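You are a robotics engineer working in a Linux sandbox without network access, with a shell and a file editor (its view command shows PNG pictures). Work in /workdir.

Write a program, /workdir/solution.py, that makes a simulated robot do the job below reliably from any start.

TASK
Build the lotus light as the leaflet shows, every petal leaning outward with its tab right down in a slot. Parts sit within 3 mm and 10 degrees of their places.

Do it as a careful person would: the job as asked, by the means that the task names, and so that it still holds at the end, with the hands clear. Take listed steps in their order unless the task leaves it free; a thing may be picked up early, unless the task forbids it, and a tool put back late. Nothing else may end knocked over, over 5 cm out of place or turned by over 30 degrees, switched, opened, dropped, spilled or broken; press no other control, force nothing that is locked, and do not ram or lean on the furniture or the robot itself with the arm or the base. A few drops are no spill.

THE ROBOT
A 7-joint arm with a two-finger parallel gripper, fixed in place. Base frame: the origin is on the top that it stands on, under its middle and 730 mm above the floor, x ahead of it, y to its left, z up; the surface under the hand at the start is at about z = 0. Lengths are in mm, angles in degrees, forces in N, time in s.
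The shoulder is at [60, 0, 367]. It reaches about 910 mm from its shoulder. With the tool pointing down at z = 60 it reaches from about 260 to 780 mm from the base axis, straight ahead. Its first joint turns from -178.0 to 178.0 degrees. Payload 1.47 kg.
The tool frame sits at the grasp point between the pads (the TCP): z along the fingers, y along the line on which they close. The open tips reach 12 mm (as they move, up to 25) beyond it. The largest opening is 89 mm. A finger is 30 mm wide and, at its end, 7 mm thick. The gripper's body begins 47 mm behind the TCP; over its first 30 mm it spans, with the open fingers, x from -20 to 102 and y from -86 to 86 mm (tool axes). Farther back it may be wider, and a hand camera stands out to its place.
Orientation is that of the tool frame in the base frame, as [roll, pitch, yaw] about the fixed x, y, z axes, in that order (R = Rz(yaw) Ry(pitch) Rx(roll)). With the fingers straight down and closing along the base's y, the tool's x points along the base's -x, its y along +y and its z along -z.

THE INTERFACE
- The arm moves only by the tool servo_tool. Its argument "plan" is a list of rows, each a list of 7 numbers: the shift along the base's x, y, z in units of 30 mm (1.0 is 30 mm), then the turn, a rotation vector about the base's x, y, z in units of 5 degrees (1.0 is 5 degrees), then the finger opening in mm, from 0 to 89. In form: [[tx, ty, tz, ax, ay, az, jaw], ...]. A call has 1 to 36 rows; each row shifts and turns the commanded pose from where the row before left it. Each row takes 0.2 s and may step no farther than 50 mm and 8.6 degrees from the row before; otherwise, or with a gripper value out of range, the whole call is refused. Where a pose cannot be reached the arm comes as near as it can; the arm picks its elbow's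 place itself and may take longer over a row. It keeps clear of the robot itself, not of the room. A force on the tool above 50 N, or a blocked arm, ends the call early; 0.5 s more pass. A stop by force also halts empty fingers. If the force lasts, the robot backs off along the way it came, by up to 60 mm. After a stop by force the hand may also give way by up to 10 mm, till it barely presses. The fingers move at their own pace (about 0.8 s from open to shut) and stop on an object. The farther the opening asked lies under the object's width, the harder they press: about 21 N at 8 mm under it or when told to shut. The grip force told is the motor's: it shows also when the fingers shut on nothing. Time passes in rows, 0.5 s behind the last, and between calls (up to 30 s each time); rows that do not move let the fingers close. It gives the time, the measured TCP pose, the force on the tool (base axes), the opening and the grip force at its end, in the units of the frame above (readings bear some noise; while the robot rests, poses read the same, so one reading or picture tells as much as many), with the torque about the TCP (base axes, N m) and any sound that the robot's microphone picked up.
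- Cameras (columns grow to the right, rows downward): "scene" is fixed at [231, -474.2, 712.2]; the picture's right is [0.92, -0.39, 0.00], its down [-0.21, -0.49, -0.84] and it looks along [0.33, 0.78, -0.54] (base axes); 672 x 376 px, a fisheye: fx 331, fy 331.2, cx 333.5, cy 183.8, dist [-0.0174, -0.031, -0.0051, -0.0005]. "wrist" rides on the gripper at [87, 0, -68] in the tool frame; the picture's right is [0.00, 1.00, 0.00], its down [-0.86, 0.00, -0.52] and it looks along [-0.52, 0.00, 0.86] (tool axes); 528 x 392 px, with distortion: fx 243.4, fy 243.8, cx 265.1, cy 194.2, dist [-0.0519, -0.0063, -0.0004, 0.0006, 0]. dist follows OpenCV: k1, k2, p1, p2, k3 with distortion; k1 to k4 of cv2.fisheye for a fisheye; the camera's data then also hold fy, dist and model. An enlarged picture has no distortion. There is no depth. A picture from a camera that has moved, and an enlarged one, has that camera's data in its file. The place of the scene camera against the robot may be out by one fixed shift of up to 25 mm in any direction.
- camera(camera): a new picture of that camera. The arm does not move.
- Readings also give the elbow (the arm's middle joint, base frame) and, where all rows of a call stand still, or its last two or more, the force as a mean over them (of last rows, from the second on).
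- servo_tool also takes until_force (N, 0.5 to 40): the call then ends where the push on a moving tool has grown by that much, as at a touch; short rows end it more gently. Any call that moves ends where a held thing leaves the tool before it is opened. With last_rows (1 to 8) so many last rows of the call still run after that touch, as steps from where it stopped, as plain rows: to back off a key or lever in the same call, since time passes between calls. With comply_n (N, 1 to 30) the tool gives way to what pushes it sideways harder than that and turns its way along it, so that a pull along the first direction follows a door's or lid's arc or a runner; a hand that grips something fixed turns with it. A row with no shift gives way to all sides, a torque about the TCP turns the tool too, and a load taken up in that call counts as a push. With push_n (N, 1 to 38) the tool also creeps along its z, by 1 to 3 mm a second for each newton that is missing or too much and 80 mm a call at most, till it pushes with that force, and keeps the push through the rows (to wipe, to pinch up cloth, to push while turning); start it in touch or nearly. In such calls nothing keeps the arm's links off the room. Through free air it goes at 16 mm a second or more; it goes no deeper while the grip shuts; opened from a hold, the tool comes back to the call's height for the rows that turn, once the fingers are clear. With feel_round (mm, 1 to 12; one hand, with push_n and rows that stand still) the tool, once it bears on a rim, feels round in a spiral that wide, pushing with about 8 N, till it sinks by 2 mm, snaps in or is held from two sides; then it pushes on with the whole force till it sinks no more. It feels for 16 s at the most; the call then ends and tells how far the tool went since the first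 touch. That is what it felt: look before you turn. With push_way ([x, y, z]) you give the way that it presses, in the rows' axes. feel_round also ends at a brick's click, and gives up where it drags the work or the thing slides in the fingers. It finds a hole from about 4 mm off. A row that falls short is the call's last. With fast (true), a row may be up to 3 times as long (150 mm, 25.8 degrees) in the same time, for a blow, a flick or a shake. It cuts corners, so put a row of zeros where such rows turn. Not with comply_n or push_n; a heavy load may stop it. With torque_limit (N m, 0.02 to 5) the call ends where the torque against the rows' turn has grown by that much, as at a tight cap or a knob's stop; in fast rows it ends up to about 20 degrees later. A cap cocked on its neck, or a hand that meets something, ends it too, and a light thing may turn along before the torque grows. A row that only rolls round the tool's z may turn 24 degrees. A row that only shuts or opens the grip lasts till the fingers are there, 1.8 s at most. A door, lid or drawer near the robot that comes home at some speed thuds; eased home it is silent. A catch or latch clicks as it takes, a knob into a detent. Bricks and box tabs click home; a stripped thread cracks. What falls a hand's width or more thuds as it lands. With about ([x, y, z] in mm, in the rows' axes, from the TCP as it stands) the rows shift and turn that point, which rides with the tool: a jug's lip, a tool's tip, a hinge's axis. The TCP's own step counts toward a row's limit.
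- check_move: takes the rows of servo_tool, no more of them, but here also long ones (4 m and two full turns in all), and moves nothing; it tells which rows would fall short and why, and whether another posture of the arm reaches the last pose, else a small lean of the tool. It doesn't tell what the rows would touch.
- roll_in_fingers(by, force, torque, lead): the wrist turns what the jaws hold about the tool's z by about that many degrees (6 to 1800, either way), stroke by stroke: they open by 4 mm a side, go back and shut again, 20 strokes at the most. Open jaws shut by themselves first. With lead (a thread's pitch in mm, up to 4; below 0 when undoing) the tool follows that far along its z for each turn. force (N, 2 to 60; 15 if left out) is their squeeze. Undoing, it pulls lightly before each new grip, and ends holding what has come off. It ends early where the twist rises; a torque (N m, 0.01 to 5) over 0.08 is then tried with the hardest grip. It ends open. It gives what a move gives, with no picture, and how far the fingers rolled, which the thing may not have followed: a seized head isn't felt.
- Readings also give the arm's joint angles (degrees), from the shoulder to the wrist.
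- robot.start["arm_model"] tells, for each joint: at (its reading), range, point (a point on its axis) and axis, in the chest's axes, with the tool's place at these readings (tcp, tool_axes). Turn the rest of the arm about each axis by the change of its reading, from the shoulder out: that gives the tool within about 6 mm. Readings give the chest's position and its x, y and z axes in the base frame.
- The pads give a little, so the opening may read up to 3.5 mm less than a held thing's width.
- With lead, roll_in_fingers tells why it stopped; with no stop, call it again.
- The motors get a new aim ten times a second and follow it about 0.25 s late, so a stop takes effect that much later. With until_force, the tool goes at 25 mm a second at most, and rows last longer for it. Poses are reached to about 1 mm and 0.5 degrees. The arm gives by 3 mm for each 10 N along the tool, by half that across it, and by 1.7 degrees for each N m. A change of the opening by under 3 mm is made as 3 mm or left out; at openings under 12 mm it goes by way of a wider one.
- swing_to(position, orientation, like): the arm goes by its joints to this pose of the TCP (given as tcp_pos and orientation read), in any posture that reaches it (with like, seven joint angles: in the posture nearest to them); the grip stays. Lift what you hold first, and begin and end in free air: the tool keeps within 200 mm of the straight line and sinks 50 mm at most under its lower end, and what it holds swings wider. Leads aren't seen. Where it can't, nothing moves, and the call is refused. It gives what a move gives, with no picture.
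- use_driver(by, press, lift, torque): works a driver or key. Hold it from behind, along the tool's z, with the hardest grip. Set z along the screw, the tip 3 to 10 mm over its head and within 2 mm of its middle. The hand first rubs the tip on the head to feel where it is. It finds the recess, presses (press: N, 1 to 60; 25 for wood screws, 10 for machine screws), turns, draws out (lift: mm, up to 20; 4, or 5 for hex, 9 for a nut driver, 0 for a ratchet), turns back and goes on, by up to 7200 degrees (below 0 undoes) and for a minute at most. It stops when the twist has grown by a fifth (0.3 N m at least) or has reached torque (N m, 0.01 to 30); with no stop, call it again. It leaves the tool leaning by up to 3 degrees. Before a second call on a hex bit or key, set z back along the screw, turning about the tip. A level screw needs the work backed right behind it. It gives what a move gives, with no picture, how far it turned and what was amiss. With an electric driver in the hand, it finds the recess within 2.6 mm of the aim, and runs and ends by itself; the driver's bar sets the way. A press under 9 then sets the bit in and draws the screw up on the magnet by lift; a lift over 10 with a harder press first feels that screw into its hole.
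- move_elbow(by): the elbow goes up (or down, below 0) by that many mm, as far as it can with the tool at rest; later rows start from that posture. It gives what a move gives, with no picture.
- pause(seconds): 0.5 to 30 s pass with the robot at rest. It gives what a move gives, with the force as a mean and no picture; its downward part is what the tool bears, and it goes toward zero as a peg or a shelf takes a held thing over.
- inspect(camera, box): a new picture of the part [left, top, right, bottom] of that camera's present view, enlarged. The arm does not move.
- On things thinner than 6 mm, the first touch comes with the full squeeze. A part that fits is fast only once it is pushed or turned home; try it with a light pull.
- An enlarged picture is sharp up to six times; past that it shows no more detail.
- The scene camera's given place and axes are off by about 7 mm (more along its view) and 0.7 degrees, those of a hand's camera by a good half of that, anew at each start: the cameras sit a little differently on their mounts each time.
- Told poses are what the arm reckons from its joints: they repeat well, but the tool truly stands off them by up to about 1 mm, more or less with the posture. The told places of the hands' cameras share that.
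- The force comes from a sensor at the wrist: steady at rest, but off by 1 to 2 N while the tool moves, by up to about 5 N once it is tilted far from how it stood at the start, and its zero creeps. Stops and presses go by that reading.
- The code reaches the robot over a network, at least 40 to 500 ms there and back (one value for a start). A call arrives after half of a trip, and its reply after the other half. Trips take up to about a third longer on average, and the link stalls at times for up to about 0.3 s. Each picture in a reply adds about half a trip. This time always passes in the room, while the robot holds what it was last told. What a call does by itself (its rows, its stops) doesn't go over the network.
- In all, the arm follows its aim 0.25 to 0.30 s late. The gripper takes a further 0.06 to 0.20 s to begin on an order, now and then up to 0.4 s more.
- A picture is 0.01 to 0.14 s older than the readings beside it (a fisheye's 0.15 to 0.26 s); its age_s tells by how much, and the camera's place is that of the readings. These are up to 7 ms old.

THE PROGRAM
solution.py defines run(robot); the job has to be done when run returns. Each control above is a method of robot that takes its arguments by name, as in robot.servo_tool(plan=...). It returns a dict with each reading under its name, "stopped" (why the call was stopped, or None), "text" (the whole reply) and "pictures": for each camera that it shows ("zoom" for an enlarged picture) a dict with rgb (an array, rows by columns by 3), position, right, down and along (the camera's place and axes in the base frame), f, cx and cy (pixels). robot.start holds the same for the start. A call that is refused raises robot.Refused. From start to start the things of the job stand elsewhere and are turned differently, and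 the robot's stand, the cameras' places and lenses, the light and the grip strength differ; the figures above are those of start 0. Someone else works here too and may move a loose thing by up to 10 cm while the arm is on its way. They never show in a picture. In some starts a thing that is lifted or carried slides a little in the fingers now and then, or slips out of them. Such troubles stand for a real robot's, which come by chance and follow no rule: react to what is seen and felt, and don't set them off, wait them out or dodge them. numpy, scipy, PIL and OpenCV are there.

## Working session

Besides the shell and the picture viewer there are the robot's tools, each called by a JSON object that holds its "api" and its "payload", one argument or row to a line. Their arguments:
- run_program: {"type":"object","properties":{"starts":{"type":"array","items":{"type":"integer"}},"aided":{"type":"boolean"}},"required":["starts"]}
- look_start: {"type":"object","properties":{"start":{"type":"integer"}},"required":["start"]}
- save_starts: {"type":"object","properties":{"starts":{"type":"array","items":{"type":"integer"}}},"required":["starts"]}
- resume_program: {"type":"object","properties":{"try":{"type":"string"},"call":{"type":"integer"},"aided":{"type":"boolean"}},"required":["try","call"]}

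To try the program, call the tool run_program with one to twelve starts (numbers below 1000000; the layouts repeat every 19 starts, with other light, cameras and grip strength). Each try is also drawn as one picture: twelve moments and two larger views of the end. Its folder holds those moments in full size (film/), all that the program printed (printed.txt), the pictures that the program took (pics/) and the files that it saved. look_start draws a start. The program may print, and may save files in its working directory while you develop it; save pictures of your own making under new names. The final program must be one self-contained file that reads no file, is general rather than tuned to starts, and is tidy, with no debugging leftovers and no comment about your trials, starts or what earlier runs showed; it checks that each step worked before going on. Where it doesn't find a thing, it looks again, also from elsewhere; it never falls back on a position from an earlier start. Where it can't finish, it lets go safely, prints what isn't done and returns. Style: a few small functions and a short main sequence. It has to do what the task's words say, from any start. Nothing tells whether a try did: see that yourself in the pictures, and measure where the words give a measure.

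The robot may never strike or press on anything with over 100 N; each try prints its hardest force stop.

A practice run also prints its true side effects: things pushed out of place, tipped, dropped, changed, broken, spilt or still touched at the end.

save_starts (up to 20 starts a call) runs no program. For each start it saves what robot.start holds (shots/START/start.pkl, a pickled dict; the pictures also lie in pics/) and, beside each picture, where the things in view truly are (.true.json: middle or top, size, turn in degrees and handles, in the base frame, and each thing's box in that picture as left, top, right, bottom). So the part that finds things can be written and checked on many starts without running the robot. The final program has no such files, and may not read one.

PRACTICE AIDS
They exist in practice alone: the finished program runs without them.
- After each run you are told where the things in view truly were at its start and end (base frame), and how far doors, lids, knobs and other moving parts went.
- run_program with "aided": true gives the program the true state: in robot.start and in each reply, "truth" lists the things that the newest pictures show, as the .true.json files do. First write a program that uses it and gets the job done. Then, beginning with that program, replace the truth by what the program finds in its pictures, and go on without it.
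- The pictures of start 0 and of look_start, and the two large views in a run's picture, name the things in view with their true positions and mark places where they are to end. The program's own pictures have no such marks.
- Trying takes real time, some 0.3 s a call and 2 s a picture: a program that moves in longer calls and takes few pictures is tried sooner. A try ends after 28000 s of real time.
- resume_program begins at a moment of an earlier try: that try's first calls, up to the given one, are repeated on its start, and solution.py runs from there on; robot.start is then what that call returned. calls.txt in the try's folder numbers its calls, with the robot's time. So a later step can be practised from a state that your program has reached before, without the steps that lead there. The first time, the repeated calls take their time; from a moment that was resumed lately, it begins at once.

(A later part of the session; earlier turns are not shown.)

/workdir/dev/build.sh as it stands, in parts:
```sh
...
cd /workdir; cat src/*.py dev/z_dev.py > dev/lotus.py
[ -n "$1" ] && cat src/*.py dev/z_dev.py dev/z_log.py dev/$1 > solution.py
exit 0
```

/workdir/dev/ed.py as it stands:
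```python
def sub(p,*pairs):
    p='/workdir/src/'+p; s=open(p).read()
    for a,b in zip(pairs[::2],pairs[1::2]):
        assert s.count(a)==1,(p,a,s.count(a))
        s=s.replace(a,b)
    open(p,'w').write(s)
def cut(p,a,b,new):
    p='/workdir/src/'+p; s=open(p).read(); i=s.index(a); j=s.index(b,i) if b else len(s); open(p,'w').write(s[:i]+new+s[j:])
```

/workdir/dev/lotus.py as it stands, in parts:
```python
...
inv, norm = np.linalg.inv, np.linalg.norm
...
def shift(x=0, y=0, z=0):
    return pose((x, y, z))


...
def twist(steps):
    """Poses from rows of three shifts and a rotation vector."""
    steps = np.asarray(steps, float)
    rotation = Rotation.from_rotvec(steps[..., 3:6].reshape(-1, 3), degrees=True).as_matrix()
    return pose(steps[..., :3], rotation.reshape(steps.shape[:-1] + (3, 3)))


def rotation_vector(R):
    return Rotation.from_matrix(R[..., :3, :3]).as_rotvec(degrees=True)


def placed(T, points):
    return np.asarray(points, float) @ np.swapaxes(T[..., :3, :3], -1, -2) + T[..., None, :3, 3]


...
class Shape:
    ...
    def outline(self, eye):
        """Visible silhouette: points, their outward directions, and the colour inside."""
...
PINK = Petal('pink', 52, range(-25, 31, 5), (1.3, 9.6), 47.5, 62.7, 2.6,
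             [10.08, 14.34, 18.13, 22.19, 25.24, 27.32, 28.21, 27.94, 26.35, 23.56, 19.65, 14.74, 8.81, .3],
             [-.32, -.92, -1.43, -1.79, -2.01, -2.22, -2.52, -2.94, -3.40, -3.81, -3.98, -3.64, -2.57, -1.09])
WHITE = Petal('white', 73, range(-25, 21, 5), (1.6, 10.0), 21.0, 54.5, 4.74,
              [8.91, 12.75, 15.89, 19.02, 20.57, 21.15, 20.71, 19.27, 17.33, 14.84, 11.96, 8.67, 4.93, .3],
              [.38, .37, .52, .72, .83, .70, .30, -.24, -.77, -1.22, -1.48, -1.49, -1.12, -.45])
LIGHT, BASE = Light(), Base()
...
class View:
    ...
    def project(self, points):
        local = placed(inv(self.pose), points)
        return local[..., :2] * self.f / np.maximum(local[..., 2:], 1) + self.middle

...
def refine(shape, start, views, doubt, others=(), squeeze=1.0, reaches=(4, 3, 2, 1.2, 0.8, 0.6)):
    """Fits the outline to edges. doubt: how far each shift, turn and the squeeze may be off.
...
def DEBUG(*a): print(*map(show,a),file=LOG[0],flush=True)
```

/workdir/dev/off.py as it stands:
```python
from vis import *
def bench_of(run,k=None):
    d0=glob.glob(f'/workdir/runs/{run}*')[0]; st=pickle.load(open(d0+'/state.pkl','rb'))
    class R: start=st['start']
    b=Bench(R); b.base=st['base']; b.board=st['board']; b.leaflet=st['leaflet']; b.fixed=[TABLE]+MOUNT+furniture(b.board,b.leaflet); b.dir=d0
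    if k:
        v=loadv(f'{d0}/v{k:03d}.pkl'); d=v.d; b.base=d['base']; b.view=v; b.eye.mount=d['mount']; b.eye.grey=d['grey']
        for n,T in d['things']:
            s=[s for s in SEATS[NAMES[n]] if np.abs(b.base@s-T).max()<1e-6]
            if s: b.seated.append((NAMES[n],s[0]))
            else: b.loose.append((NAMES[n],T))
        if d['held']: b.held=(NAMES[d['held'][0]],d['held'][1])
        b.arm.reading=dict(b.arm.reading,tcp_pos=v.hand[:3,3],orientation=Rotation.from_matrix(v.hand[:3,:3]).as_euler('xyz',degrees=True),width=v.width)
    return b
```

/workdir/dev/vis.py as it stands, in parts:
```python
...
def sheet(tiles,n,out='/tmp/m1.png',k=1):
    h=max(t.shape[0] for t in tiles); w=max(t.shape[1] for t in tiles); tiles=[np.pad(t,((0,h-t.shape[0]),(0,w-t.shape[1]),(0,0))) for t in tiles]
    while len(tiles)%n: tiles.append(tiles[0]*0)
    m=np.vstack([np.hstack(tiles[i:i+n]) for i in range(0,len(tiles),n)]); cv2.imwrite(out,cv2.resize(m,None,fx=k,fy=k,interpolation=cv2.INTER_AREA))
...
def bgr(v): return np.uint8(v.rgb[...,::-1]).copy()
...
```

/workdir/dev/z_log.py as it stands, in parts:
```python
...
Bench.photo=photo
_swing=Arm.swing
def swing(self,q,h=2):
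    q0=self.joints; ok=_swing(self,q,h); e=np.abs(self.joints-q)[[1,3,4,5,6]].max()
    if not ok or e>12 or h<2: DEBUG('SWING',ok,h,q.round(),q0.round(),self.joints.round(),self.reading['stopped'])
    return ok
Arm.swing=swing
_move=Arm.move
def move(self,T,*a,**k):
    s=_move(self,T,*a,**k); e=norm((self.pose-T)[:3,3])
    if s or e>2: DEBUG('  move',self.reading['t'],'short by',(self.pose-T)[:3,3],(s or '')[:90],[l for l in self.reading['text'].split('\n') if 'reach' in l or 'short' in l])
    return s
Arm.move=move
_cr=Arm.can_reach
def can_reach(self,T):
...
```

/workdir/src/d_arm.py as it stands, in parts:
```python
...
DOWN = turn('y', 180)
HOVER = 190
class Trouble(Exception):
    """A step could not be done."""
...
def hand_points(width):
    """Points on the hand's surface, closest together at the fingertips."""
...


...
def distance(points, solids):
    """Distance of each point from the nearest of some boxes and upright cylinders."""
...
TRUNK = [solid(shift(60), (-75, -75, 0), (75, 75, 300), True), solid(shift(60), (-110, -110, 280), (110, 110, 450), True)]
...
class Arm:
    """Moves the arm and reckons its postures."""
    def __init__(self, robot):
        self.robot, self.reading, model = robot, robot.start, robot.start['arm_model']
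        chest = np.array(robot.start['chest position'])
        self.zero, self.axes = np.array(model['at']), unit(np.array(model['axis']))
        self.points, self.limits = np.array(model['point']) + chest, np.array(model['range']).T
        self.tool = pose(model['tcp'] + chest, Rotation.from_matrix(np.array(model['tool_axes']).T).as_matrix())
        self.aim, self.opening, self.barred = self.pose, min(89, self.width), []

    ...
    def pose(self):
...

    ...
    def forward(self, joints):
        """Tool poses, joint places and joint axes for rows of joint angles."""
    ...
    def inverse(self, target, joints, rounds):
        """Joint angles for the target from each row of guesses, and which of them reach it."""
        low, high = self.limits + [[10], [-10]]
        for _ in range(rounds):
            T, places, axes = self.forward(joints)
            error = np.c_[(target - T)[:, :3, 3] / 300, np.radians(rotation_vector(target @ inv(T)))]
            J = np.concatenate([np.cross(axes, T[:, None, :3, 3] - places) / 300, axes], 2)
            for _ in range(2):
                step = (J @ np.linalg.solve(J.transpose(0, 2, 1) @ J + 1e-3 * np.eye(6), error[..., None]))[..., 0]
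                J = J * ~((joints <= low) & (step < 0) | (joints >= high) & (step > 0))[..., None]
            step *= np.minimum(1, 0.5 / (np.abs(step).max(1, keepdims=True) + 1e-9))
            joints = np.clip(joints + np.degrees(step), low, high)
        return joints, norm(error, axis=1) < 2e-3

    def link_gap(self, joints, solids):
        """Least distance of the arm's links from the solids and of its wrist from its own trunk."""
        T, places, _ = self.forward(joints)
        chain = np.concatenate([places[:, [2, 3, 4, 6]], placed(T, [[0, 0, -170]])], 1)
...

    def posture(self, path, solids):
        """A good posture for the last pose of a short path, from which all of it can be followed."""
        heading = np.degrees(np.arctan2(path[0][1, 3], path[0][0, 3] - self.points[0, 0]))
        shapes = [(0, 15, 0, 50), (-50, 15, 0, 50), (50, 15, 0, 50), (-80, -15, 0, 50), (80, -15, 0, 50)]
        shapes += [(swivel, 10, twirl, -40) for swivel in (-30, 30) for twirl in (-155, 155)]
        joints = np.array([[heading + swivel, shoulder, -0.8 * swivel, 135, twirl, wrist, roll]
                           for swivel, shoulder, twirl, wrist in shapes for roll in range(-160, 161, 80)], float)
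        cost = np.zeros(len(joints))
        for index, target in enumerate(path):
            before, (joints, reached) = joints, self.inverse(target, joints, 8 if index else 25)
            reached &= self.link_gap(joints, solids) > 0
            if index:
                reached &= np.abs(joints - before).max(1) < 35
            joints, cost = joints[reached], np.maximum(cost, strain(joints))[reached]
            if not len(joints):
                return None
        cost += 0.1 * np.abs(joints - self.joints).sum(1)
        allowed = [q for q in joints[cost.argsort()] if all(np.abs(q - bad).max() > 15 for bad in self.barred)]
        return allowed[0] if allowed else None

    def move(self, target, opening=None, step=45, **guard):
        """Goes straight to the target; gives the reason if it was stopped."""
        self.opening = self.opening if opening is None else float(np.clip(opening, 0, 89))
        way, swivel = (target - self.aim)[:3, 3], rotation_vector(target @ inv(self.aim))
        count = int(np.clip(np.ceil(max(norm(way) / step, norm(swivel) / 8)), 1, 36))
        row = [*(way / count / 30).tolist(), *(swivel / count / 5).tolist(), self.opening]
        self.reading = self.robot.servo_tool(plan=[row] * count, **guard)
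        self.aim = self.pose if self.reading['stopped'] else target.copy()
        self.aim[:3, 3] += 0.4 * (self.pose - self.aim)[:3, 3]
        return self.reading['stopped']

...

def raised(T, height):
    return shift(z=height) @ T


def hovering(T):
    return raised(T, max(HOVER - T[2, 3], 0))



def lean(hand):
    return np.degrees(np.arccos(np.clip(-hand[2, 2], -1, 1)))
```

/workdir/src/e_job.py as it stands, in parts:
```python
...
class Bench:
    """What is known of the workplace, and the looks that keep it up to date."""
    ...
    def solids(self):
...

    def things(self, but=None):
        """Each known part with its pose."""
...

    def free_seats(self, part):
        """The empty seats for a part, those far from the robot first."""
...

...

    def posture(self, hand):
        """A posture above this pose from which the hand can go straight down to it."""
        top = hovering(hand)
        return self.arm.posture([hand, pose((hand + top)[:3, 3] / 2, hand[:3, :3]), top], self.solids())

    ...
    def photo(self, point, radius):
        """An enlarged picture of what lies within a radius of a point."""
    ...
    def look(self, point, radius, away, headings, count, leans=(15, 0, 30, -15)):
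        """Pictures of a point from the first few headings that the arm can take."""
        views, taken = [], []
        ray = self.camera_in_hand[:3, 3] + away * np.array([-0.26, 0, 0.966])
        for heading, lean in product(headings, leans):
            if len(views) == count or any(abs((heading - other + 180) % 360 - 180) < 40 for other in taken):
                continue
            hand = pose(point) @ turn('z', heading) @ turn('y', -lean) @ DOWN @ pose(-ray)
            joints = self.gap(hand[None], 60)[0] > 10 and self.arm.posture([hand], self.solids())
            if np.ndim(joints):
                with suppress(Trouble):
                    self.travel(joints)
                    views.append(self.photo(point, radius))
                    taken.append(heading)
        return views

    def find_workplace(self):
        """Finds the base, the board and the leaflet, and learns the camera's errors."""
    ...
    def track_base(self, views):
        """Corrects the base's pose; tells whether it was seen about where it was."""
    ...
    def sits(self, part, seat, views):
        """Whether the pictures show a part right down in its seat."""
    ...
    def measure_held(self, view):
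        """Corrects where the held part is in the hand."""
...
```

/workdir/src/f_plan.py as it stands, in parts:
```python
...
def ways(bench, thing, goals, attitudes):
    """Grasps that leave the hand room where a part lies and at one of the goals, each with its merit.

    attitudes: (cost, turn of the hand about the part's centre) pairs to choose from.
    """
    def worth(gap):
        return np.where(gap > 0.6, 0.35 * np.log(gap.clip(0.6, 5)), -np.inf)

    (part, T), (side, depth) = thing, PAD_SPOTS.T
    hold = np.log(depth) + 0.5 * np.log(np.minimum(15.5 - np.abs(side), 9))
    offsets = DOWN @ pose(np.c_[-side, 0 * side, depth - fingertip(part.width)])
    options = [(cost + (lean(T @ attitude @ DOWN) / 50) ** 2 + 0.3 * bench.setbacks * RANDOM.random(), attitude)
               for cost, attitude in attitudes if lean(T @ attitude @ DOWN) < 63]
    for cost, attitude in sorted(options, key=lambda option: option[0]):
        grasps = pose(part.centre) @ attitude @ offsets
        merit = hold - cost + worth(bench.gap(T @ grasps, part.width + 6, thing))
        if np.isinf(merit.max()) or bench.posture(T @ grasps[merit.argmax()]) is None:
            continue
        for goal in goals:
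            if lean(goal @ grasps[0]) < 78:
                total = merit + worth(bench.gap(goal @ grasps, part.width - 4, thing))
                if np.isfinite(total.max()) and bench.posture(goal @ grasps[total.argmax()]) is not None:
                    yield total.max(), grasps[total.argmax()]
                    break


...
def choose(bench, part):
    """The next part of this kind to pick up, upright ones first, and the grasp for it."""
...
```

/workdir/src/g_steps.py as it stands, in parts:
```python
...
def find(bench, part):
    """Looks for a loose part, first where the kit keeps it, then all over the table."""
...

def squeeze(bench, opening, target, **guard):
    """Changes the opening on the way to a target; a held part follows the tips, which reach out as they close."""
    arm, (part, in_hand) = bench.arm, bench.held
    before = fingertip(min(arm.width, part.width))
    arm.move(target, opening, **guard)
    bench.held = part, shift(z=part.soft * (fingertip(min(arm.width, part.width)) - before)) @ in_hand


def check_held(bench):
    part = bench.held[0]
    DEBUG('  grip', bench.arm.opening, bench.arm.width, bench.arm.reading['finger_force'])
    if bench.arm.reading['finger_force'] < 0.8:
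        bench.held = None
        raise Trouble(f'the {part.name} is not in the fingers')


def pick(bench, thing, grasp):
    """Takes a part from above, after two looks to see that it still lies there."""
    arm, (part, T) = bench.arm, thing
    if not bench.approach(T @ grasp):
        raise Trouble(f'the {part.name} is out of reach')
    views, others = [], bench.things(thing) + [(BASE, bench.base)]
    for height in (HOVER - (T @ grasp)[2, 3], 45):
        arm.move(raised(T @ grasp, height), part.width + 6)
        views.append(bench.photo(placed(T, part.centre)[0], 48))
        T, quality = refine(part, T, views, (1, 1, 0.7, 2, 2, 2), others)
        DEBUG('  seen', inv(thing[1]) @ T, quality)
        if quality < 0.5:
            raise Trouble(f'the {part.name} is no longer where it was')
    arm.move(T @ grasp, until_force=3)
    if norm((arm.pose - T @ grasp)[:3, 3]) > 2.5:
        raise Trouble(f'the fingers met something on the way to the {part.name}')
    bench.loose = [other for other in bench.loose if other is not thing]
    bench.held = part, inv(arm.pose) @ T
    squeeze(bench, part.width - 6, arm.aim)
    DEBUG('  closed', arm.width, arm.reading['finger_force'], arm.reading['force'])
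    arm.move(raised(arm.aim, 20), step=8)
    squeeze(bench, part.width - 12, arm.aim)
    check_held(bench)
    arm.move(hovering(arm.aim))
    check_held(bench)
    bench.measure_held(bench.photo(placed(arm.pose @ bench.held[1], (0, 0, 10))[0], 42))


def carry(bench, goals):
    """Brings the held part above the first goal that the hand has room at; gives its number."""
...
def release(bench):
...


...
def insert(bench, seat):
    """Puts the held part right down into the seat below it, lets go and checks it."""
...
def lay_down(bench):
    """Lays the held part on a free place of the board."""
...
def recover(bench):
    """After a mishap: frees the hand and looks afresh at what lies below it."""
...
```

View /tmp/m1.png

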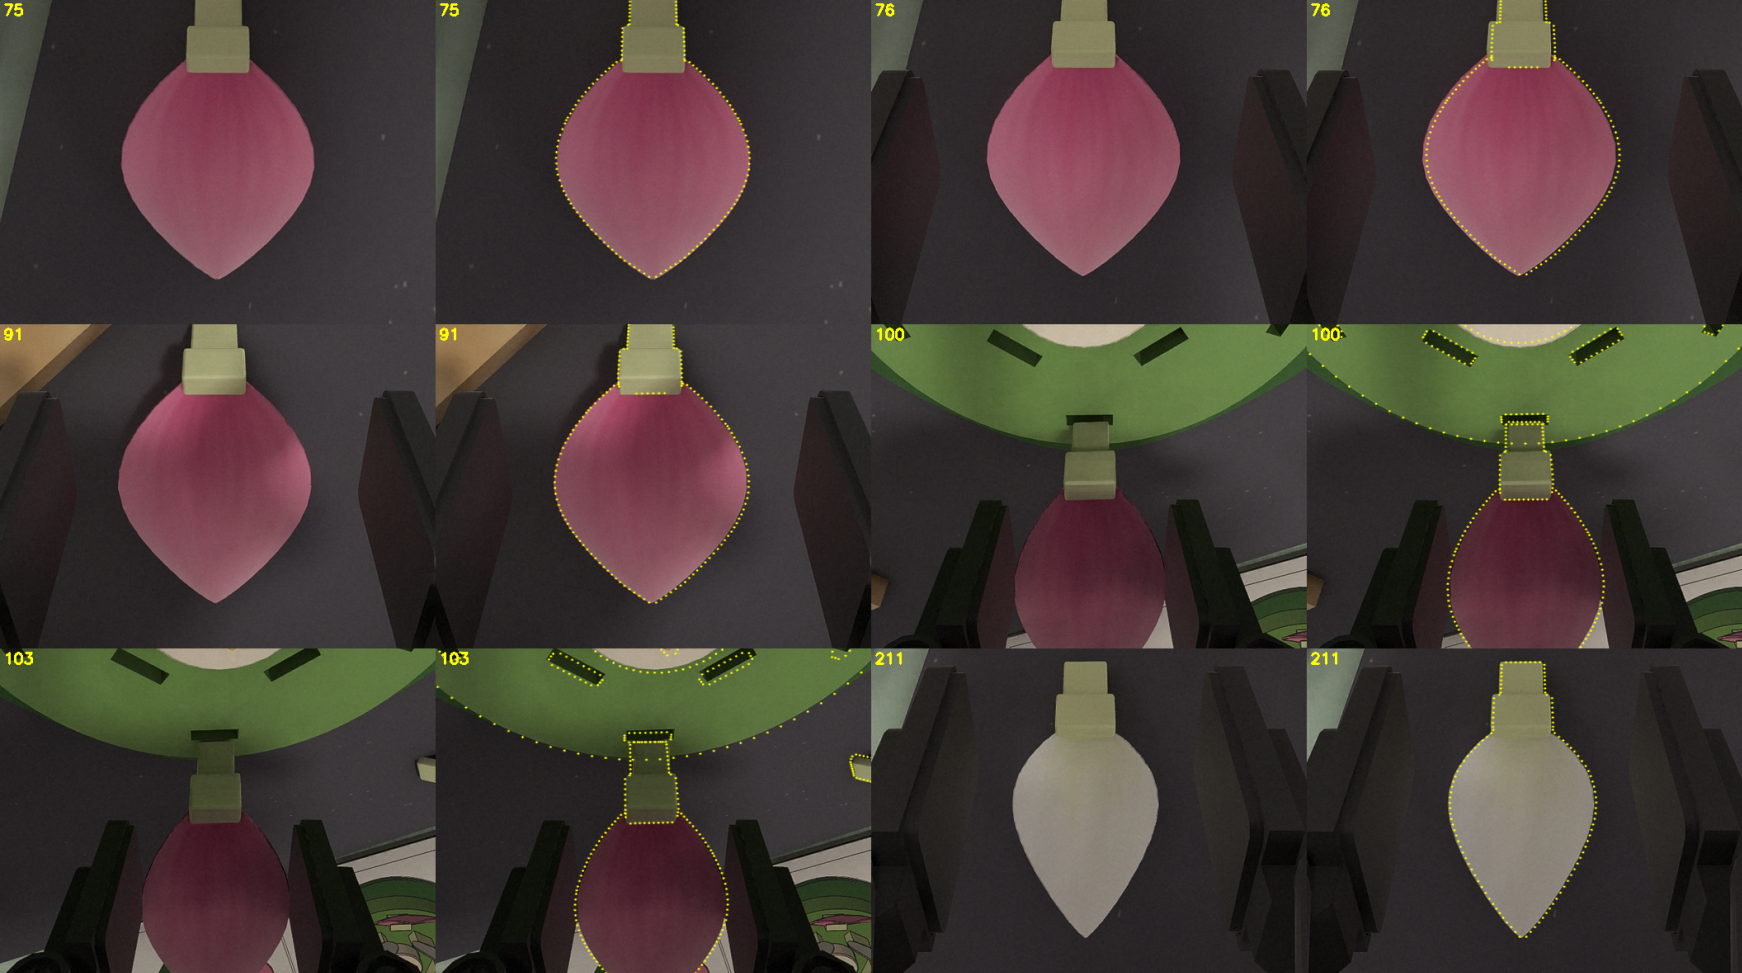

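```bash
cd /workdir && python - <<'E'
import sys; sys.path.insert(0,'dev')
from ed import *
cut('d_arm.py','    def move(self, target','def raised(T','''    def trace(self, poses, **guard):
        """Leads the tool through close poses, the first of which stands for the present one."""
        poses = poses @ inv(poses[0]) @ self.aim
        rows = np.c_[np.diff(poses[:, :3, 3], axis=0) / 30, rotation_vector(poses[1:] @ inv(poses[:-1])) / 5,
                     np.full(len(poses) - 1, self.opening)].tolist()
        for first in range(0, len(rows), 36):
            self.reading = self.robot.servo_tool(plan=rows[first:first + 36], **guard)
            if self.reading['stopped']:
                break
        self.aim = self.pose if self.reading['stopped'] else poses[-1]
        self.aim[:3, 3] += 0.4 * (self.pose - self.aim)[:3, 3]

    def move(self, target, opening=None, step=45, **guard):
        """Goes straight to the target."""
        self.opening = self.opening if opening is None else float(opening)
        way = np.r_[(target - self.aim)[:3, 3], rotation_vector(target @ inv(self.aim))]
        count = int(max(norm(way[:3]) / step, norm(way[3:]) / 8)) + 1
        steps = twist(np.linspace(0, way, count + 1))
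        self.trace(pose(self.aim[:3, 3] + steps[:, :3, 3], steps[:, :3, :3] @ self.aim[:3, :3]), **guard)

    def grip(self, opening):
        self.move(self.aim, opening)

    def settle(self):
        """Waits till the fingers have come to rest; a springy part makes them hunt for a while."""
        widths = [self.width]
        while len(widths) < 3 or np.ptp(widths[-3:]) > 0.6 and len(widths) < 12:
            self.reading = self.robot.pause(seconds=0.5)
            widths.append(self.width)

    def can_reach(self, target):
        """Whether the arm, from its present posture, can go straight to the target."""
        row = [*((target - self.aim)[:3, 3] / 12 / 30).tolist(), 0, 0, 0, self.opening]
        return 'fall short' not in self.robot.check_move(plan=[row] * 12)['text']

    def swing(self, joints):
        """Goes by the joints to a posture; tells whether the robot took the order."""
        target = self.forward(joints[None])[0][0]
        angles = Rotation.from_matrix(target[:3, :3]).as_euler('xyz', degrees=True)
        try:
            self.reading = self.robot.swing_to(position=target[:3, 3].tolist(), orientation=angles.tolist(),
                                               like=joints.tolist())
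        except self.robot.Refused:
            return False
        self.aim = self.pose if self.reading['stopped'] else target
        return True

    def glide(self, joints):
        """Goes evenly in all joints to a posture; where a swing is refused, the tool is led along its path."""
        target = self.forward(joints[None])[0][0]
        if not self.swing(joints):
            path = self.forward(np.linspace(self.joints, joints, 41))[0]
            pace = max(norm(np.diff(path[:, :3, 3], axis=0), axis=1).max() / 45,
                       norm(rotation_vector(path[1:] @ inv(path[:-1])), axis=1).max() / 7.5)
            self.trace(self.forward(np.linspace(self.joints, joints, int(40 * pace) + 2))[0])
            if norm((self.pose - target)[:3, 3]) < 20:
                self.swing(joints)
        if norm((self.pose - target)[:3, 3]) > 20:
            raise Trouble('the arm did not get to its next place')

    def travel(self, goal, solids, load):
        """Goes to a posture by the shortest of some routes that keeps clear of the solids."""
        def drawn_in(joints, shoulder):
            wrist = self.forward(joints[None])[1][0, 4] - self.points[0]
            return np.r_[np.degrees(np.arctan2(wrist[1], wrist[0])), shoulder, 0, 135, joints[4:]]

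        def gap(stops):
            joints = np.concatenate([np.linspace(a, b, 25) for a, b in zip(stops, stops[1:])])
            tool = placed(self.forward(joints)[0], points)
            return min(self.link_gap(joints, solids).min(), distance(tool, solids + TRUNK).min())

        start, points = self.joints, np.r_[hand_points(self.width)[::3], load]
        routes = [[start, goal]]
        for shoulder in (-10, -30, -50):
            first, last = drawn_in(start, shoulder), drawn_in(goal, shoulder)
            routes += [[start, *stops, goal] for stops in ([(first + last) / 2], [first], [last], [first, last])]
        routes.sort(key=lambda stops: np.abs(np.diff(stops, axis=0)).max(1).sum() + 20 * len(stops))
        at_ends = min(gap([start, start]), gap([goal, goal]))
        for margin in (min(25, at_ends - 2), min(5, at_ends - 5)):
            for stops in routes:
                if gap(stops) > margin:
                    for joints in stops[1:]:
                        self.glide(joints)
                    return
        raise Trouble('the arm found no way to its next place')


''')
sub('d_arm.py',"self.aim, self.opening, self.barred = self.pose, min(89, self.width), []","self.aim, self.opening = self.pose, min(89, self.width)",
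"def posture(self, path, solids):","def postures(self, path, solids):",
'"""A good posture for the last pose of a short path, from which all of it can be followed."""','"""Postures for the last pose of a short path, from which all of it can be followed; good ones first."""',
"""            if not len(joints):
                return None
        cost += 0.1 * np.abs(joints - self.joints).sum(1)
        allowed = [q for q in joints[cost.argsort()] if all(np.abs(q - bad).max() > 15 for bad in self.barred)]
        return allowed[0] if allowed else None
""","""            if not len(joints):
                return []
        joints = joints[np.argsort(cost + 0.1 * np.abs(joints - self.joints).sum(1))]
        return [q for i, q in enumerate(joints) if (np.abs(joints[:i] - q).max(1) > 30).all()]
""",
"""    return raised(T, max(HOVER - T[2, 3], 0))



""","""    return raised(T, max(HOVER - T[2, 3], 0))


""")
sub('e_job.py','''    def posture(self, hand):
        """A posture above this pose from which the hand can go straight down to it."""
        top = hovering(hand)
        return self.arm.posture(''','''    def postures(self, hand):
        """Postures above this pose from which the hand can go straight down to it."""
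        top = hovering(hand)
        return self.arm.postures(''',
"""        for _ in range(2):
            joints = self.posture(hand)
            if joints is None:
                break
            with suppress(Trouble):
                self.travel(joints)
                if self.arm.can_reach(hand):
                    return True
            self.arm.barred.append(joints)
""","""        for joints in self.postures(hand)[:3]:
            with suppress(Trouble):
                self.travel(joints)
                if self.arm.can_reach(hand):
                    return True
""",
"""            joints = self.gap(hand[None], 60)[0] > 10 and self.arm.posture([hand], self.solids())
            if np.ndim(joints):
                with suppress(Trouble):
                    self.travel(joints)
""","""            postures = self.gap(hand[None], 60)[0] > 10 and self.arm.postures([hand], self.solids())
            if postures:
                with suppress(Trouble):
                    self.travel(postures[0])
""")
sub('f_plan.py',"bench.posture(T @ grasps[merit.argmax()]) is None","not bench.postures(T @ grasps[merit.argmax()])",
"bench.posture(goal @ grasps[total.argmax()]) is not None","bench.postures(goal @ grasps[total.argmax()])")
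cut('g_steps.py','def squeeze(bench','def check_held','''def close_on(bench, part):
    """Takes hold. A petal is to be held lightly bent, which narrows its tab; if it springs flat, anew."""
    arm = bench.arm
    for tries_left in (2, 1, 0):
        arm.grip(part.width - 10)
        arm.settle()
        DEBUG('  closed', arm.width, arm.reading['finger_force'], arm.reading['force'])
        if not (part.soft and tries_left and arm.reading['finger_force'] > 12):
            return
        arm.grip(part.width + 4)


''')
sub('g_steps.py',"""    views, others = [], bench.things(thing) + [(BASE, bench.base)]
""","""    others = bench.things(thing) + [(BASE, bench.base)]
""","""        views.append(bench.photo(placed(T, part.centre)[0], 48))
        T, quality = refine(part, T, views, (1, 1, 0.7, 2, 2, 2), others)
""","""        T, quality = refine(part, T, [bench.photo(placed(T, (8, 0, 20))[0], 52)], (1, 1, 0.7, 1, 1, 1), others)
""","""    bench.held = part, inv(arm.pose) @ T
    squeeze(bench, part.width - 6, arm.aim)
    DEBUG('  closed', arm.width, arm.reading['finger_force'], arm.reading['force'])
    arm.move(raised(arm.aim, 20), step=8)
    squeeze(bench, part.width - 12, arm.aim)
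    check_held(bench)
""","""    close_on(bench, part)
    bench.held = part, inv(arm.pose) @ T
    arm.move(raised(arm.aim, 20), step=8)
""")
s=open('dev/z_log.py').read()
i=s.index('_swing=Arm'); j=s.index('_cr=Arm')
s=s[:i]+'''_swing=Arm.swing
def swing(self,q):
    q0=self.joints; ok=_swing(self,q); e=np.abs(self.joints-q)[[1,3,4,5,6]].max()
    if not ok or e>12 or self.reading['stopped']: DEBUG('SWING',ok,q.round(),q0.round(),self.joints.round(),self.reading['stopped'])
    return ok
Arm.swing=swing
_trace=Arm.trace
def trace(self,P,**k):
    T=P[-1]@inv(P[0])@self.aim; _trace(self,P,**k); e=norm((self.pose-T)[:3,3]); s=self.reading['stopped']
    if s or e>2: DEBUG('  move',self.reading['t'],'short by',(self.pose-T)[:3,3],(s or '')[:70],[l[:150] for l in self.reading['text'].split('\\n') if 'reach' in l or 'short' in l])
Arm.trace=trace
'''+s[j:]
open('dev/z_log.py','w').write(s)
E
cat > dev/z_dip.py <<'E'
def sight(bench,seat):
    part=bench.held[0]; v=bench.photo(placed(bench.base@seat,(4,0,14))[0],42)
    bench.measure_held(v); bench.track_base([v])
    return inv(bench.base@seat)@bench.arm.pose@bench.held[1]@shift(z=-14)
def run(robot):
    bench=Bench(robot); bench.find_workplace(); arm=bench.arm; rng=np.random.default_rng(3)
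    for part in [PINK]*5+[WHITE]*5:
      try:
        find(bench,part); thing,grasp=choose(bench,part); DEBUG('PICK',part.name,inv(grasp)@pose(part.centre)@DOWN); pick(bench,thing,grasp)
        seats=bench.free_seats(part); i=carry(bench,[bench.base@s for s in seats])
        if i is None: DEBUG('EXP nocarry'); lay_down(bench); continue
        seat=seats[i]; sight(bench,seat)
        def go(x,y,h,**k): arm.move(bench.base@seat@shift(x,y,14+h)@inv(bench.held[1]),**k)
        go(0,0,10); sight(bench,seat); fails=0
        for n in range(9):
            x,y=(rng.uniform(-1.5,2),rng.uniform(-.8,.8)) if n<7 and fails<2 else (0,0)
            go(x,y,3); sight(bench,seat); go(x,y,1.5); a=sight(bench,seat); b0=bench.base; h0=bench.held[1]
            arm.move(raised(arm.aim,-2.5-a[2,3]),step=1); f=arm.reading['force']; c=sight(bench,seat)
            piv=rotation_vector(inv(h0)@bench.held[1])[1]; ok=c[2,3]<-1
            DEBUG('EXP',part.name[:5],'IN ' if ok else 'out',a,'->',c,'piv',piv,'base',(inv(b0@seat)@bench.base@seat)[:2,3],f[2],arm.width,arm.reading['finger_force'])
            fails+=not ok
            if ok and (n>=7 or fails>=2): break
            arm.move(raised(arm.aim,6),step=2)
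        if ok:
            go(0,0,-15.5,step=3,until_force=3); release(bench); bench.seated.append((part,seat))
            v=[bench.photo(placed(bench.base @ seat, (4, 0, 22))[0], 55)]; bench.track_base(v); DEBUG('EXP sits',bench.sits(part,seat,v))
        else: lay_down(bench)
      except Trouble as t:
        DEBUG('EXP trouble',t); recover(bench)
    arm.move(hovering(arm.aim))
E
dev/build.sh z_dip.py
```

```text
(no output)
```

{"api": "run_program", "payload": {
  "starts": [9]
}}

```text
start 9: the program ran to its end; ended at 703 s after 486 calls; force stops 0; side effects: lotus inner is still touched; picture: runs/021_start9/film.png
truly, at the start (base frame, mm): electric tea light middle [440.0, -120.0, 25.0], turned -164.0 degrees; pink lotus petal middle [224.0, 247.0, 40.0], turned -90.0 degrees; pink lotus petal middle [314.0, 247.0, 40.0], turned -90.0 degrees; pink lotus petal middle [404.0, 247.0, 40.0], turned -90.0 degrees; pink lotus petal middle [269.0, 137.0, 40.0], turned -90.0 degrees; pink lotus petal middle [359.0, 137.0, 40.0], turned -90.0 degrees; white lotus petal middle [224.0, -440.0, 45.0], turned -90.0 degrees; white lotus petal middle [314.0, -440.0, 45.0], turned -90.0 degrees; white lotus petal middle [404.0, -440.0, 45.0], turned -90.0 degrees; white lotus petal middle [269.0, -340.0, 45.0], turned -90.0 degrees; white lotus petal middle [359.0, -340.0, 45.0], turned -90.0 degrees; lotus base middle [289.0, -100.0, 16.0], turned -90.0 degrees; lotus project board middle [324.0, -100.0, 11.0], turned -90.0 degrees; lotus leaflet middle [589.0, -100.0, 133.0], turned -90.0 degrees
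truly, at the end (base frame, mm): electric tea light middle [440.0, -120.0, 25.0], turned -164.0 degrees; pink lotus petal middle [350.0, -145.0, 44.0], turned -36.0 degrees; pink lotus petal middle [266.0, -172.0, 44.0], turned -108.0 degrees; pink lotus petal middle [384.0, -282.0, 17.0], turned 55.0 degrees; pink lotus petal middle [350.0, -55.0, 44.0], turned 36.0 degrees; pink lotus petal middle [266.0, -28.0, 44.0], turned 108.0 degrees; white lotus petal middle [307.0, -323.0, 47.0], turned -70.0 degrees; white lotus petal middle [343.0, -139.0, 316.0], turned -35.0 degrees; white lotus petal middle [404.0, -440.0, 45.0], turned -90.0 degrees; white lotus petal middle [269.0, -340.0, 45.0], turned -90.0 degrees; white lotus petal middle [267.0, -344.0, 71.0], turned -78.0 degrees; lotus base middle [289.0, -100.0, 16.0], turned -90.0 degrees; lotus project board middle [324.0, -100.0, 11.0], turned -90.0 degrees; lotus leaflet middle [589.0, -100.0, 133.0], turned -90.0 degrees
```

```bash
cd /workdir && grep "^EXP\|closed\|SWING\|move\|sits\|PICK" runs/021_start9/log.txt | cut -c1-200
```

```text
PICK pink petal [-5.   0.  12.5]<[ 0. -5.  0.]
  closed 45.60 3.80 [0.90 -2.00 3.60]
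SWING False [   2.   18.  -35.  123. -165.  -47.   -7.] [ 28. -26.  32. 165.  28.  35. -56.] [ 28. -26.  32. 165.  28.  35. -56.] None
SWING False [   2.   18.  -35.  123. -165.  -47.   -7.] [  46.  -40.  -75.  151.  -46.   57. -136.] [  46.  -40.  -75.  151.  -46.   57. -136.] None
EXP pink  IN  [-1.34 -0.24  1.06]<[-0.2 -0.1  0.1] -> [-0.95 -0.68 -2.72]<[-0.1 -0.1  0.1] piv 0.04 base [0.22 0.17] -0.30 45.60 3.90
EXP pink  IN  [1.48 0.08 1.36]<[-0.  -0.1  0. ] -> [-0.66 -0.01 -1.26]<[-0.1  2.5 -0. ] piv 2.41 base [-0.14  0.15] -0.10 45.60 3.70
EXP pink  IN  [-0.92  0.38  0.66]<[-0.2 -0.4  0.3] -> [-1.19  0.06 -1.69]<[-0.2  0.3  0.2] piv 0.88 base [-0.06 -0.4 ] 0.30 45.60 3.70
EXP pink  IN  [-0.13 -0.34  1.46]<[-0.1 -0.   0.1] -> [-0.45 -0.72 -2.37]<[-0.1  1.1  0.2] piv 1.09 base [-0.13  0.08] -0.40 45.60 3.80
EXP pink  IN  [ 0.74 -0.34  1.51]<[-0.1  0.2 -0.1] -> [-0.39 -0.49 -1.61]<[0.  2.2 0. ] piv 2.05 base [-0.93  0.08] 0.20 45.60 3.40
EXP pink  IN  [-0.29  0.49  2.27]<[ 0.1 -0.   0.2] -> [-0.76  0.21 -2.46]<[0.  0.6 0.2] piv 0.63 base [-0.21  0.26] 0.20 45.60 3.80
EXP pink  IN  [-0.13  0.27  1.12]<[ 0.1 -0.3  0.2] -> [-1.12 -0.13 -1.12]<[0.1 1.3 0.2] piv 1.60 base [-0.16 -0.02] -0.20 45.60 3.00
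EXP pink  IN  [0.51 0.01 1.13]<[-0.  -0.1  0.1] -> [-0.83 -0.14 -1.5 ]<[0.  1.5 0.1] piv 1.62 base [-0.21  0.17] -0.10 45.60 4.00
  move 149.90 short by [ 0.17 -0.84  0.88] stopped in row 5: the force on the tool changed by as much as was aske []
  sits pink petal [ 1.17 -0.28 -0.43]<[-0.   0.8  0.1] 0.84
EXP sits True
PICK pink petal [-5.   0.  12.5]<[  0. -10.   0.]
  closed 47.60 2.30 [-0.10 -0.30 -0.20]
SWING False [ 21. -18. -30. 157. -20.  47. 152.] [  40.   -4.  -22.  148. -162.  -34.   93.] [  40.   -4.  -22.  148. -162.  -34.   93.] None
EXP pink  IN  [1.18 0.41 1.87]<[-0.1  0.3 -0.1] -> [-0.6   0.57 -1.69]<[-0.   2.8  0. ] piv 2.56 base [-0.25  0.19] -0.60 47.60 2.40
EXP pink  IN  [-0.75 -0.05  1.35]<[ 0.  -0.5 -0.1] -> [-1.29  0.14 -1.68]<[ 0.1  0.8 -0.1] piv 1.26 base [-0.05  0.05] -0.30 47.60 2.20
EXP pink  IN  [0.85 0.03 1.56]<[ 0.  -0.  -0.1] -> [-0.76  0.04 -1.21]<[0.  2.8 0. ] piv 2.80 base [ 0.38 -0.02] -0.50 47.60 3.10
EXP pink  IN  [-1.67  0.57  1.45]<[-0.  -0.1  0.1] -> [-0.98  1.35 -2.65]<[ 0.  -0.1  0.1] piv 0.04 base [-0.32 -0.03] 0.10 47.60 2.20
EXP pink  IN  [-0.43 -0.91  1.15]<[ 0.  -0.2 -0. ] -> [-1.28 -0.57 -1.37]<[-0.   1.1  0.1] piv 1.46 base [-0.11 -0.46] 0.30 47.60 2.60
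EXP pink  out [ 0.92 -0.3   2.04]<[-0.1  1.9 -0. ] -> [-0.87  0.34 -0.75]<[-0.   4.4  0. ] piv 2.63 base [ 0.74 -0.38] -0.30 47.60 2.80
EXP pink  IN  [-0.13  0.23  1.59]<[ 0.1 -0.2  0.1] -> [-1.07  0.54 -1.92]<[-0.   1.2 -0. ] piv 1.46 base [ 0.22 -0.15] -0.50 47.60 2.50
EXP pink  IN  [ 0.39 -0.41  1.52]<[0.  0.  0.1] -> [-1.07  0.41 -1.67]<[0.1 2.1 0.1] piv 2.08 base [0.27 0.16] -0.30 47.60 2.60
  move 252.20 short by [ 0.3  -0.05  1.31] stopped in row 5: the force on the tool changed by as much as was aske []
  sits pink petal [ 0.76 -0.05  0.07]<[-0.   1.9  0. ] 0.84
EXP sits True
PICK pink petal [-5.   0.  12.5]<[ 0. -5.  0.]
  closed 47.60 3.40 [0.30 -1.70 2.70]
EXP pink  IN  [-0.94  0.48  1.54]<[-0.2 -0.4 -0.2] -> [-1.03  0.43 -1.71]<[-0.3  0.2 -0.2] piv 0.55 base [0.68 0.  ] 0.80 47.60 2.70
EXP pink  IN  [-0.18 -0.47  1.52]<[-0.1  0.1  0.1] -> [-1.   -0.24 -2.29]<[-0.1  1.   0.2] piv 0.91 base [-1.04 -0.19] 0.00 47.60 2.50
EXP pink  IN  [1.27 0.97 1.61]<[-0.2 -0.  -0.2] -> [-1.05  1.1  -1.44]<[-0.   2.5 -0. ] piv 2.52 base [0.19 0.3 ] -0.30 47.60 2.60
EXP pink  IN  [-1.24 -0.24  1.76]<[-0.2 -0.  -0. ] -> [-0.92  0.2  -2.88]<[-0.2  0.2 -0.1] piv 0.29 base [ 0.1 -0.1] -0.10 47.60 2.60
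EXP pink  IN  [-0.3   0.4   1.57]<[ 0.3 -0.3  0.1] -> [-0.99 -0.03 -2.42]<[0.3 0.9 0.2] piv 1.12 base [0.26 0.02] -0.20 47.60 2.20
EXP pink  IN  [ 0.16 -0.16  1.4 ]<[-0.   0.3  0. ] -> [-0.95 -0.08 -1.08]<[-0.   2.2  0. ] piv 1.72 base [-0.03  0.28] 0.00 47.60 2.50
EXP pink  out [1.83 0.35 0.81]<[-0.1 -0.4 -0. ] -> [-0.4  -0.28 -0.92]<[-0.1  2.5 -0. ] piv 2.87 base [ 0.12 -0.03] -0.10 47.60 2.80
EXP pink  IN  [ 0.48 -0.19  1.64]<[-0.2 -0.1  0.1] -> [-1.07 -0.1  -1.73]<[-0.2  1.8  0.1] piv 1.88 base [-0.31 -0.27] -0.10 47.60 2.80
  move 347.40 short by [ 0.45 -0.45  1.18] stopped in row 5: the force on the tool changed by as much as was aske []
  sits pink petal [0.71 0.35 0.1 ]<[0.2 2.1 0.4] 0.84
EXP sits True
PICK pink petal [-5.   0.  12.5]<[  0. -10.   0.]
  closed 55.50 27.50 [0.20 -0.90 -0.20]
  closed 47.60 1.90 [-0.10 -0.60 -0.30]
  move 378.90 short by [ -0.58   0.7  -15.44] stopped in row 1: the held thing left the tool; the commanded pose is  []
EXP pink  IN  [0.77 0.48 1.38]<[-0.   0.2  0.1] -> [-0.28  0.51 -1.01]<[0.  1.7 0.1] piv 1.53 base [0.02 0.07] 0.00 47.60 2.10
EXP pink  IN  [-1.1   0.33  1.59]<[-0.1  0.  -0.3] -> [-1.09  0.35 -2.05]<[-0.1  0.8 -0.4] piv 0.71 base [ 0.02 -0.  ] 0.20 47.60 2.50
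EXP pink  IN  [ 1.68 -0.51  1.37]<[-0.1 -0.1 -0.1] -> [-0.56 -0.35 -1.48]<[-0.   2.9  0.2] piv 2.98 base [-0.34 -0.67] -0.10 47.60 2.10
EXP pink  IN  [1.7  0.04 1.82]<[-0.2 -0.1 -0.1] -> [-0.86 -0.05 -1.34]<[-0.   3.5  0.1] piv 3.56 base [-0.16  0.14] 0.00 47.60 2.40
EXP pink  IN  [-0.06 -0.35  1.04]<[ 0.1 -0.  -0. ] -> [-0.89 -0.5  -1.59]<[ 0.   1.2 -0. ] piv 1.13 base [-0.2   0.08] 0.00 47.60 1.90
EXP pink  out [0.92 0.13 1.6 ]<[-0.1 -0.4 -0.1] -> [-1.13 -0.02 -0.81]<[-0.   2.4 -0. ] piv 2.72 base [-0.07  0.05] -0.20 47.60 2.10
EXP pink  out [ 1.39 -0.52  1.35]<[-0.   0.   0.2] -> [-0.92 -0.14 -0.81]<[0.1 3.3 0.3] piv 3.35 base [ 0.17 -0.14] -0.30 47.60 2.30
EXP pink  IN  [-0.23 -0.13  2.14]<[ 0.1 -0.2 -0.2] -> [-1.64 -0.4  -1.97]<[ 0.1  1.3 -0.2] piv 1.51 base [0.05 0.19] -0.10 47.60 2.60
  move 454.90 short by [-0.07 -0.05  1.37] stopped in row 5: the force on the tool changed by as much as was aske []
  sits pink petal [ 0.49 -0.33  0.51]<[-0.   2.6  0. ] 0.84
EXP sits True
PICK pink petal [-5.   0.  12.5]<[ 0. 15.  0.]
  closed 55.50 27.70 [0.70 -0.30 -0.40]
  closed 55.50 27.90 [0.10 -1.20 2.10]
  move 492.20 short by [ 0.29 -0.18 -0.59] stopped in row 1: the held thing left the tool; the commanded pose is  []
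  closed 47.20 2.70 [0.30 -0.50 1.00]
EXP trouble the pink petal could not be made out in the fingers
  sits pink petal [ 0.35 -0.08  0.18]<[-0.1  1.8 -0.1] 0.91
  sits pink petal [ 0.46 -0.31  0.39]<[-0.   1.7 -0.3] 0.88
  sits pink petal [0.88 0.49 0.08]<[0.6 0.9 0.7] 0.80
  sits pink petal [ 0.36 -0.22  0.34]<[0.1 2.  0.3] 0.84
PICK white petal [-5.    0.   14.62]<[ 0. -5.  0.]
  closed 34.00 3.30 [0.50 -0.50 -0.20]
EXP trouble the white petal could not be made out in the fingers
  sits pink petal [0.53 0.09 0.63]<[-0.2  1.7  0.1] 0.90
  sits pink petal [ 0.48 -0.33  0.7 ]<[-0.1  1.7 -0.3] 0.91
  sits pink petal [ 1.12  0.2  -0.36]<[0.4 0.7 0.3] 0.91
  sits pink petal [ 0.47 -0.26  0.37]<[0.1 2.  0.3] 0.92
PICK white petal [-5.    0.   14.62]<[  0. -10.   0.]
EXP trouble the white petal is no longer where it was
SWING False [-76. -44.   4. 157.  14.  56. 135.] [-69. -10.  -1. 135.  14.  56. 135.] [-69. -10.  -1. 135.  14.  56. 135.] None
SWING False [-76. -44.   4. 157.  14.  56. 135.] [-84. -44.  11. 156.  21.  58. 130.] [-84. -44.  11. 156.  21.  58. 130.] None
PICK white petal [-5.    0.   14.62]<[ 0. -5.  0.]
  closed 34.00 3.60 [0.40 -0.50 0.90]
EXP trouble the white petal could not be made out in the fingers
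  sits pink petal [ 0.48 -0.05  0.57]<[-0.1  1.7 -0.1] 0.88
  sits pink petal [ 0.61 -0.34  0.94]<[-0.2  1.5 -0.2] 0.87
  sits pink petal [0.85 0.37 0.03]<[0.2 1.2 0.3] 0.90
  sits pink petal [ 0.4  -0.23  0.47]<[0.1 2.1 0.2] 0.91
PICK white petal [-12.     0.    14.62]<[0. 0. 0.]
EXP trouble the white petal is no longer where it was
SWING False [-75. -46.   4. 158.  14.  57. 136.] [-71. -10.   2. 135.  15.  57. 136.] [-71. -10.   2. 135.  15.  57. 136.] None
SWING False [-75. -46.   4. 158.  14.  57. 136.] [-85. -48.  12. 158.  22.  59. 130.] [-85. -48.  12. 158.  22.  59. 130.] None
PICK white petal [-5.    0.   14.62]<[ 0. -5.  0.]
  closed 34.00 4.10 [0.50 -0.60 1.10]
EXP trouble the white petal could not be made out in the fingers
  sits pink petal [ 0.46 -0.1   0.65]<[ 0.   1.6 -0.1] 0.91
  sits pink petal [ 0.55 -0.09  0.8 ]<[-0.4  1.4  0. ] 0.88
  sits pink petal [0.58 0.28 0.29]<[0.3 1.4 0.4] 0.90
  sits pink petal [ 0.34 -0.35  0.44]<[0.4 1.8 0.2] 0.91
```

```bash
cd /workdir && grep -B7 "could not be made" runs/021_start9/log.txt | grep -v "^detect"| cut -c1-150 | head -50
```

```text
  grip 46.42 47.20 2.80
photo 135 500.90 [404.1 252.6 189.9]<[  89.6   13.3 -179.9]
  held [-1.33 -0.2   1.35]<[-0.2  1.7 -0.1] 0.76 47.20 2.80
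  reach True [  3. -36. -31. 168. -26.  64.  -5.]
  grip 46.42 47.20 2.80
photo 136 504.30 [220.4 -99.8 189.8]<[   0.1   16.6 -179.8]
  held [-0. -0.  0.]<[ 0.  0. -0.] 0 47.20 2.80
EXP trouble the pink petal could not be made out in the fingers
--
  grip 32.30 34.00 3.90
photo 142 534.70 [ 357.8 -335.6  190. ]<[  90.1   -7.1 -179.8]
  held [-0.23 -0.24 -0.  ]<[ 0.2 -0.2  0.2] 0.81 34.00 3.90
  reach True [-18. -19.  -2. 160.  -4.  44. 164.]
  grip 32.30 34.00 3.40
photo 143 542.50 [325.8 -99.8 190.6]<[ 179.9   -5.2 -179.4]
  held [-7.42 -0.38  3.23]<[ 0.  15.7 -0.4] 0.18 34.00 3.40
EXP trouble the white petal could not be made out in the fingers
--
  grip 32.30 34.00 3.40
photo 153 605.60 [ 223.3 -435.6  189.7]<[  90.    -7.  -179.8]
  held [-0.72 -0.11 -1.  ]<[-0.6 -0.4 -0.4] 0.80 34.00 3.40
  reach True [-16. -19.  -4. 160.  -4.  44. 164.]
  grip 32.30 34.00 4.00
photo 154 613.70 [326.2 -99.4 190. ]<[-179.6   -5.4 -180. ]
  held [-6.75 -0.47  2.92]<[ 0.1 14.4 -0.6] 0.19 34.00 4.00
EXP trouble the white petal could not be made out in the fingers
--
  grip 32.30 34.00 3.60
photo 165 679.70 [ 313.3 -435.5  190.2]<[ 90.   -6.8 180. ]
  held [-0.23 -0.43 -0.22]<[ 0.2  0.9 -0.1] 0.88 34.00 3.60
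  reach True [-17. -20.  -3. 161.  -4.  42. 163.]
  grip 32.30 34.00 3.70
photo 166 687.70 [325.8 -99.4 189.9]<[ 179.6   -4.1 -179.9]
  held [-8.71 -0.08  3.87]<[-0.1 18.3 -0.1] 0.18 34.00 3.70
EXP trouble the white petal could not be made out in the fingers
```

```bash
cd /workdir && grep -n "^photo\|^EXP" runs/021_start9/log.txt | sed -n 14,30p | cut -c1-120; cat > dev/t14.py <<'E'
from off import *
run=sys.argv[1]; tiles=[]
for k in map(int,sys.argv[2].split(',')):
    b=bench_of(run,k); v=b.view; part=b.held[0]; P=v.hand@b.held[1]
    n=bench_of(run,k+1); P=v.hand@n.held[1] if n.held else P
    sq=min(1,(v.width+1)/part.width); c=v.project(placed(P,(0,0,-2)))[0].astype(int); z=4; r=70
    im=cv2.resize(bgr(v)[max(c[1]-r,0):c[1]+r,c[0]-r:c[0]+r],None,fx=z,fy=z,interpolation=cv2.INTER_CUBIC); im=np.uint8(np.clip(im*1.5,0,255)); tiles.append(im.copy())
    for shape,T,col in ((part,P@np.diag([1,sq,1,1]),(0,255,255)),(BASE,n.base,(255,255,0))):
        for u in v.project(placed(T,shape.outline(placed(inv(T),v.pose[:3,3])[0])[0])):
            cv2.circle(im,tuple(int(a) for a in (u-[c[0]-r,max(c[1]-r,0)]+.5)*z),2,col,-1)
    tiles.append(im)
sheet(tiles,4,k=.8)
E
cd dev; python t14.py 021 17,19,20,22
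```

```text
25:photo 14 65.50 [224.2 249.7 105.9]<[ 90.1  -4.9 179.7]
29:photo 15 76.20 [224.4 248.7 190.1]<[ 90.2  -5.8 179.5]
35:photo 16 84.80 [ 347.5 -142.3  190.1]<[144.   -4.2 179.5]
38:photo 17 87.80 [ 347.2 -141.5   89.9]<[144.   -3.6 179.7]
41:photo 18 89.50 [ 346.  -141.8   82.6]<[144.   -3.5 179.7]
44:photo 19 91.30 [ 345.7 -141.8   81.2]<[144.   -4.3 179.6]
47:photo 20 93.60 [ 346.  -142.3   77.4]<[144.   -4.3 179.7]
50:EXP pink  IN  [-1.34 -0.24  1.06]<[-0.2 -0.1  0.1] -> [-0.95 -0.68 -2.72]<[-0.1 -0.1  0.1] piv 0.04 base [0.22 0.17] 
51:photo 21 97.10 [ 347.9 -143.3   83.6]<[144.   -4.3 179.7]
54:photo 22 99.00 [ 348.7 -143.7   81.5]<[144.1  -5.4 179.7]
57:photo 23 101.30 [ 348.3 -143.3   78. ]<[144.   -5.5 179.7]
60:EXP pink  IN  [1.48 0.08 1.36]<[-0.  -0.1  0. ] -> [-0.66 -0.01 -1.26]<[-0.1  2.5 -0. ] piv 2.41 base [-0.14  0.15] -
61:photo 24 104.70 [ 346.1 -142.2   83.2]<[144.   -3.2 179.6]
64:photo 25 106.50 [ 346.3 -141.4   81. ]<[144.1  -3.7 179.4]
67:photo 26 108.90 [ 346.  -142.    78.4]<[144.   -3.6 179.4]
70:EXP pink  IN  [-0.92  0.38  0.66]<[-0.2 -0.4  0.3] -> [-1.19  0.06 -1.69]<[-0.2  0.3  0.2] piv 0.88 base [-0.06 -0.4 
71:photo 27 112.30 [ 346.6 -142.7   83.1]<[144.   -3.2 179.6]Traceback (most recent call last):
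  File "/workdir/dev/t14.py", line 4, in <module>
    b=bench_of(run,k); v=b.view; part=b.held[0]; P=v.hand@b.held[1]
  File "/workdir/dev/off.py", line 3, in bench_of
    d0=glob.glob(f'/workdir/runs/{run}*')[0]; st=pickle.load(open(d0+'/state.pkl','rb'))
                                                             ~~~~^^^^^^^^^^^^^^^^^^^^^^
FileNotFoundError: [Errno 2] No such file or directory: '/workdir/runs/021_start9/state.pkl'
```

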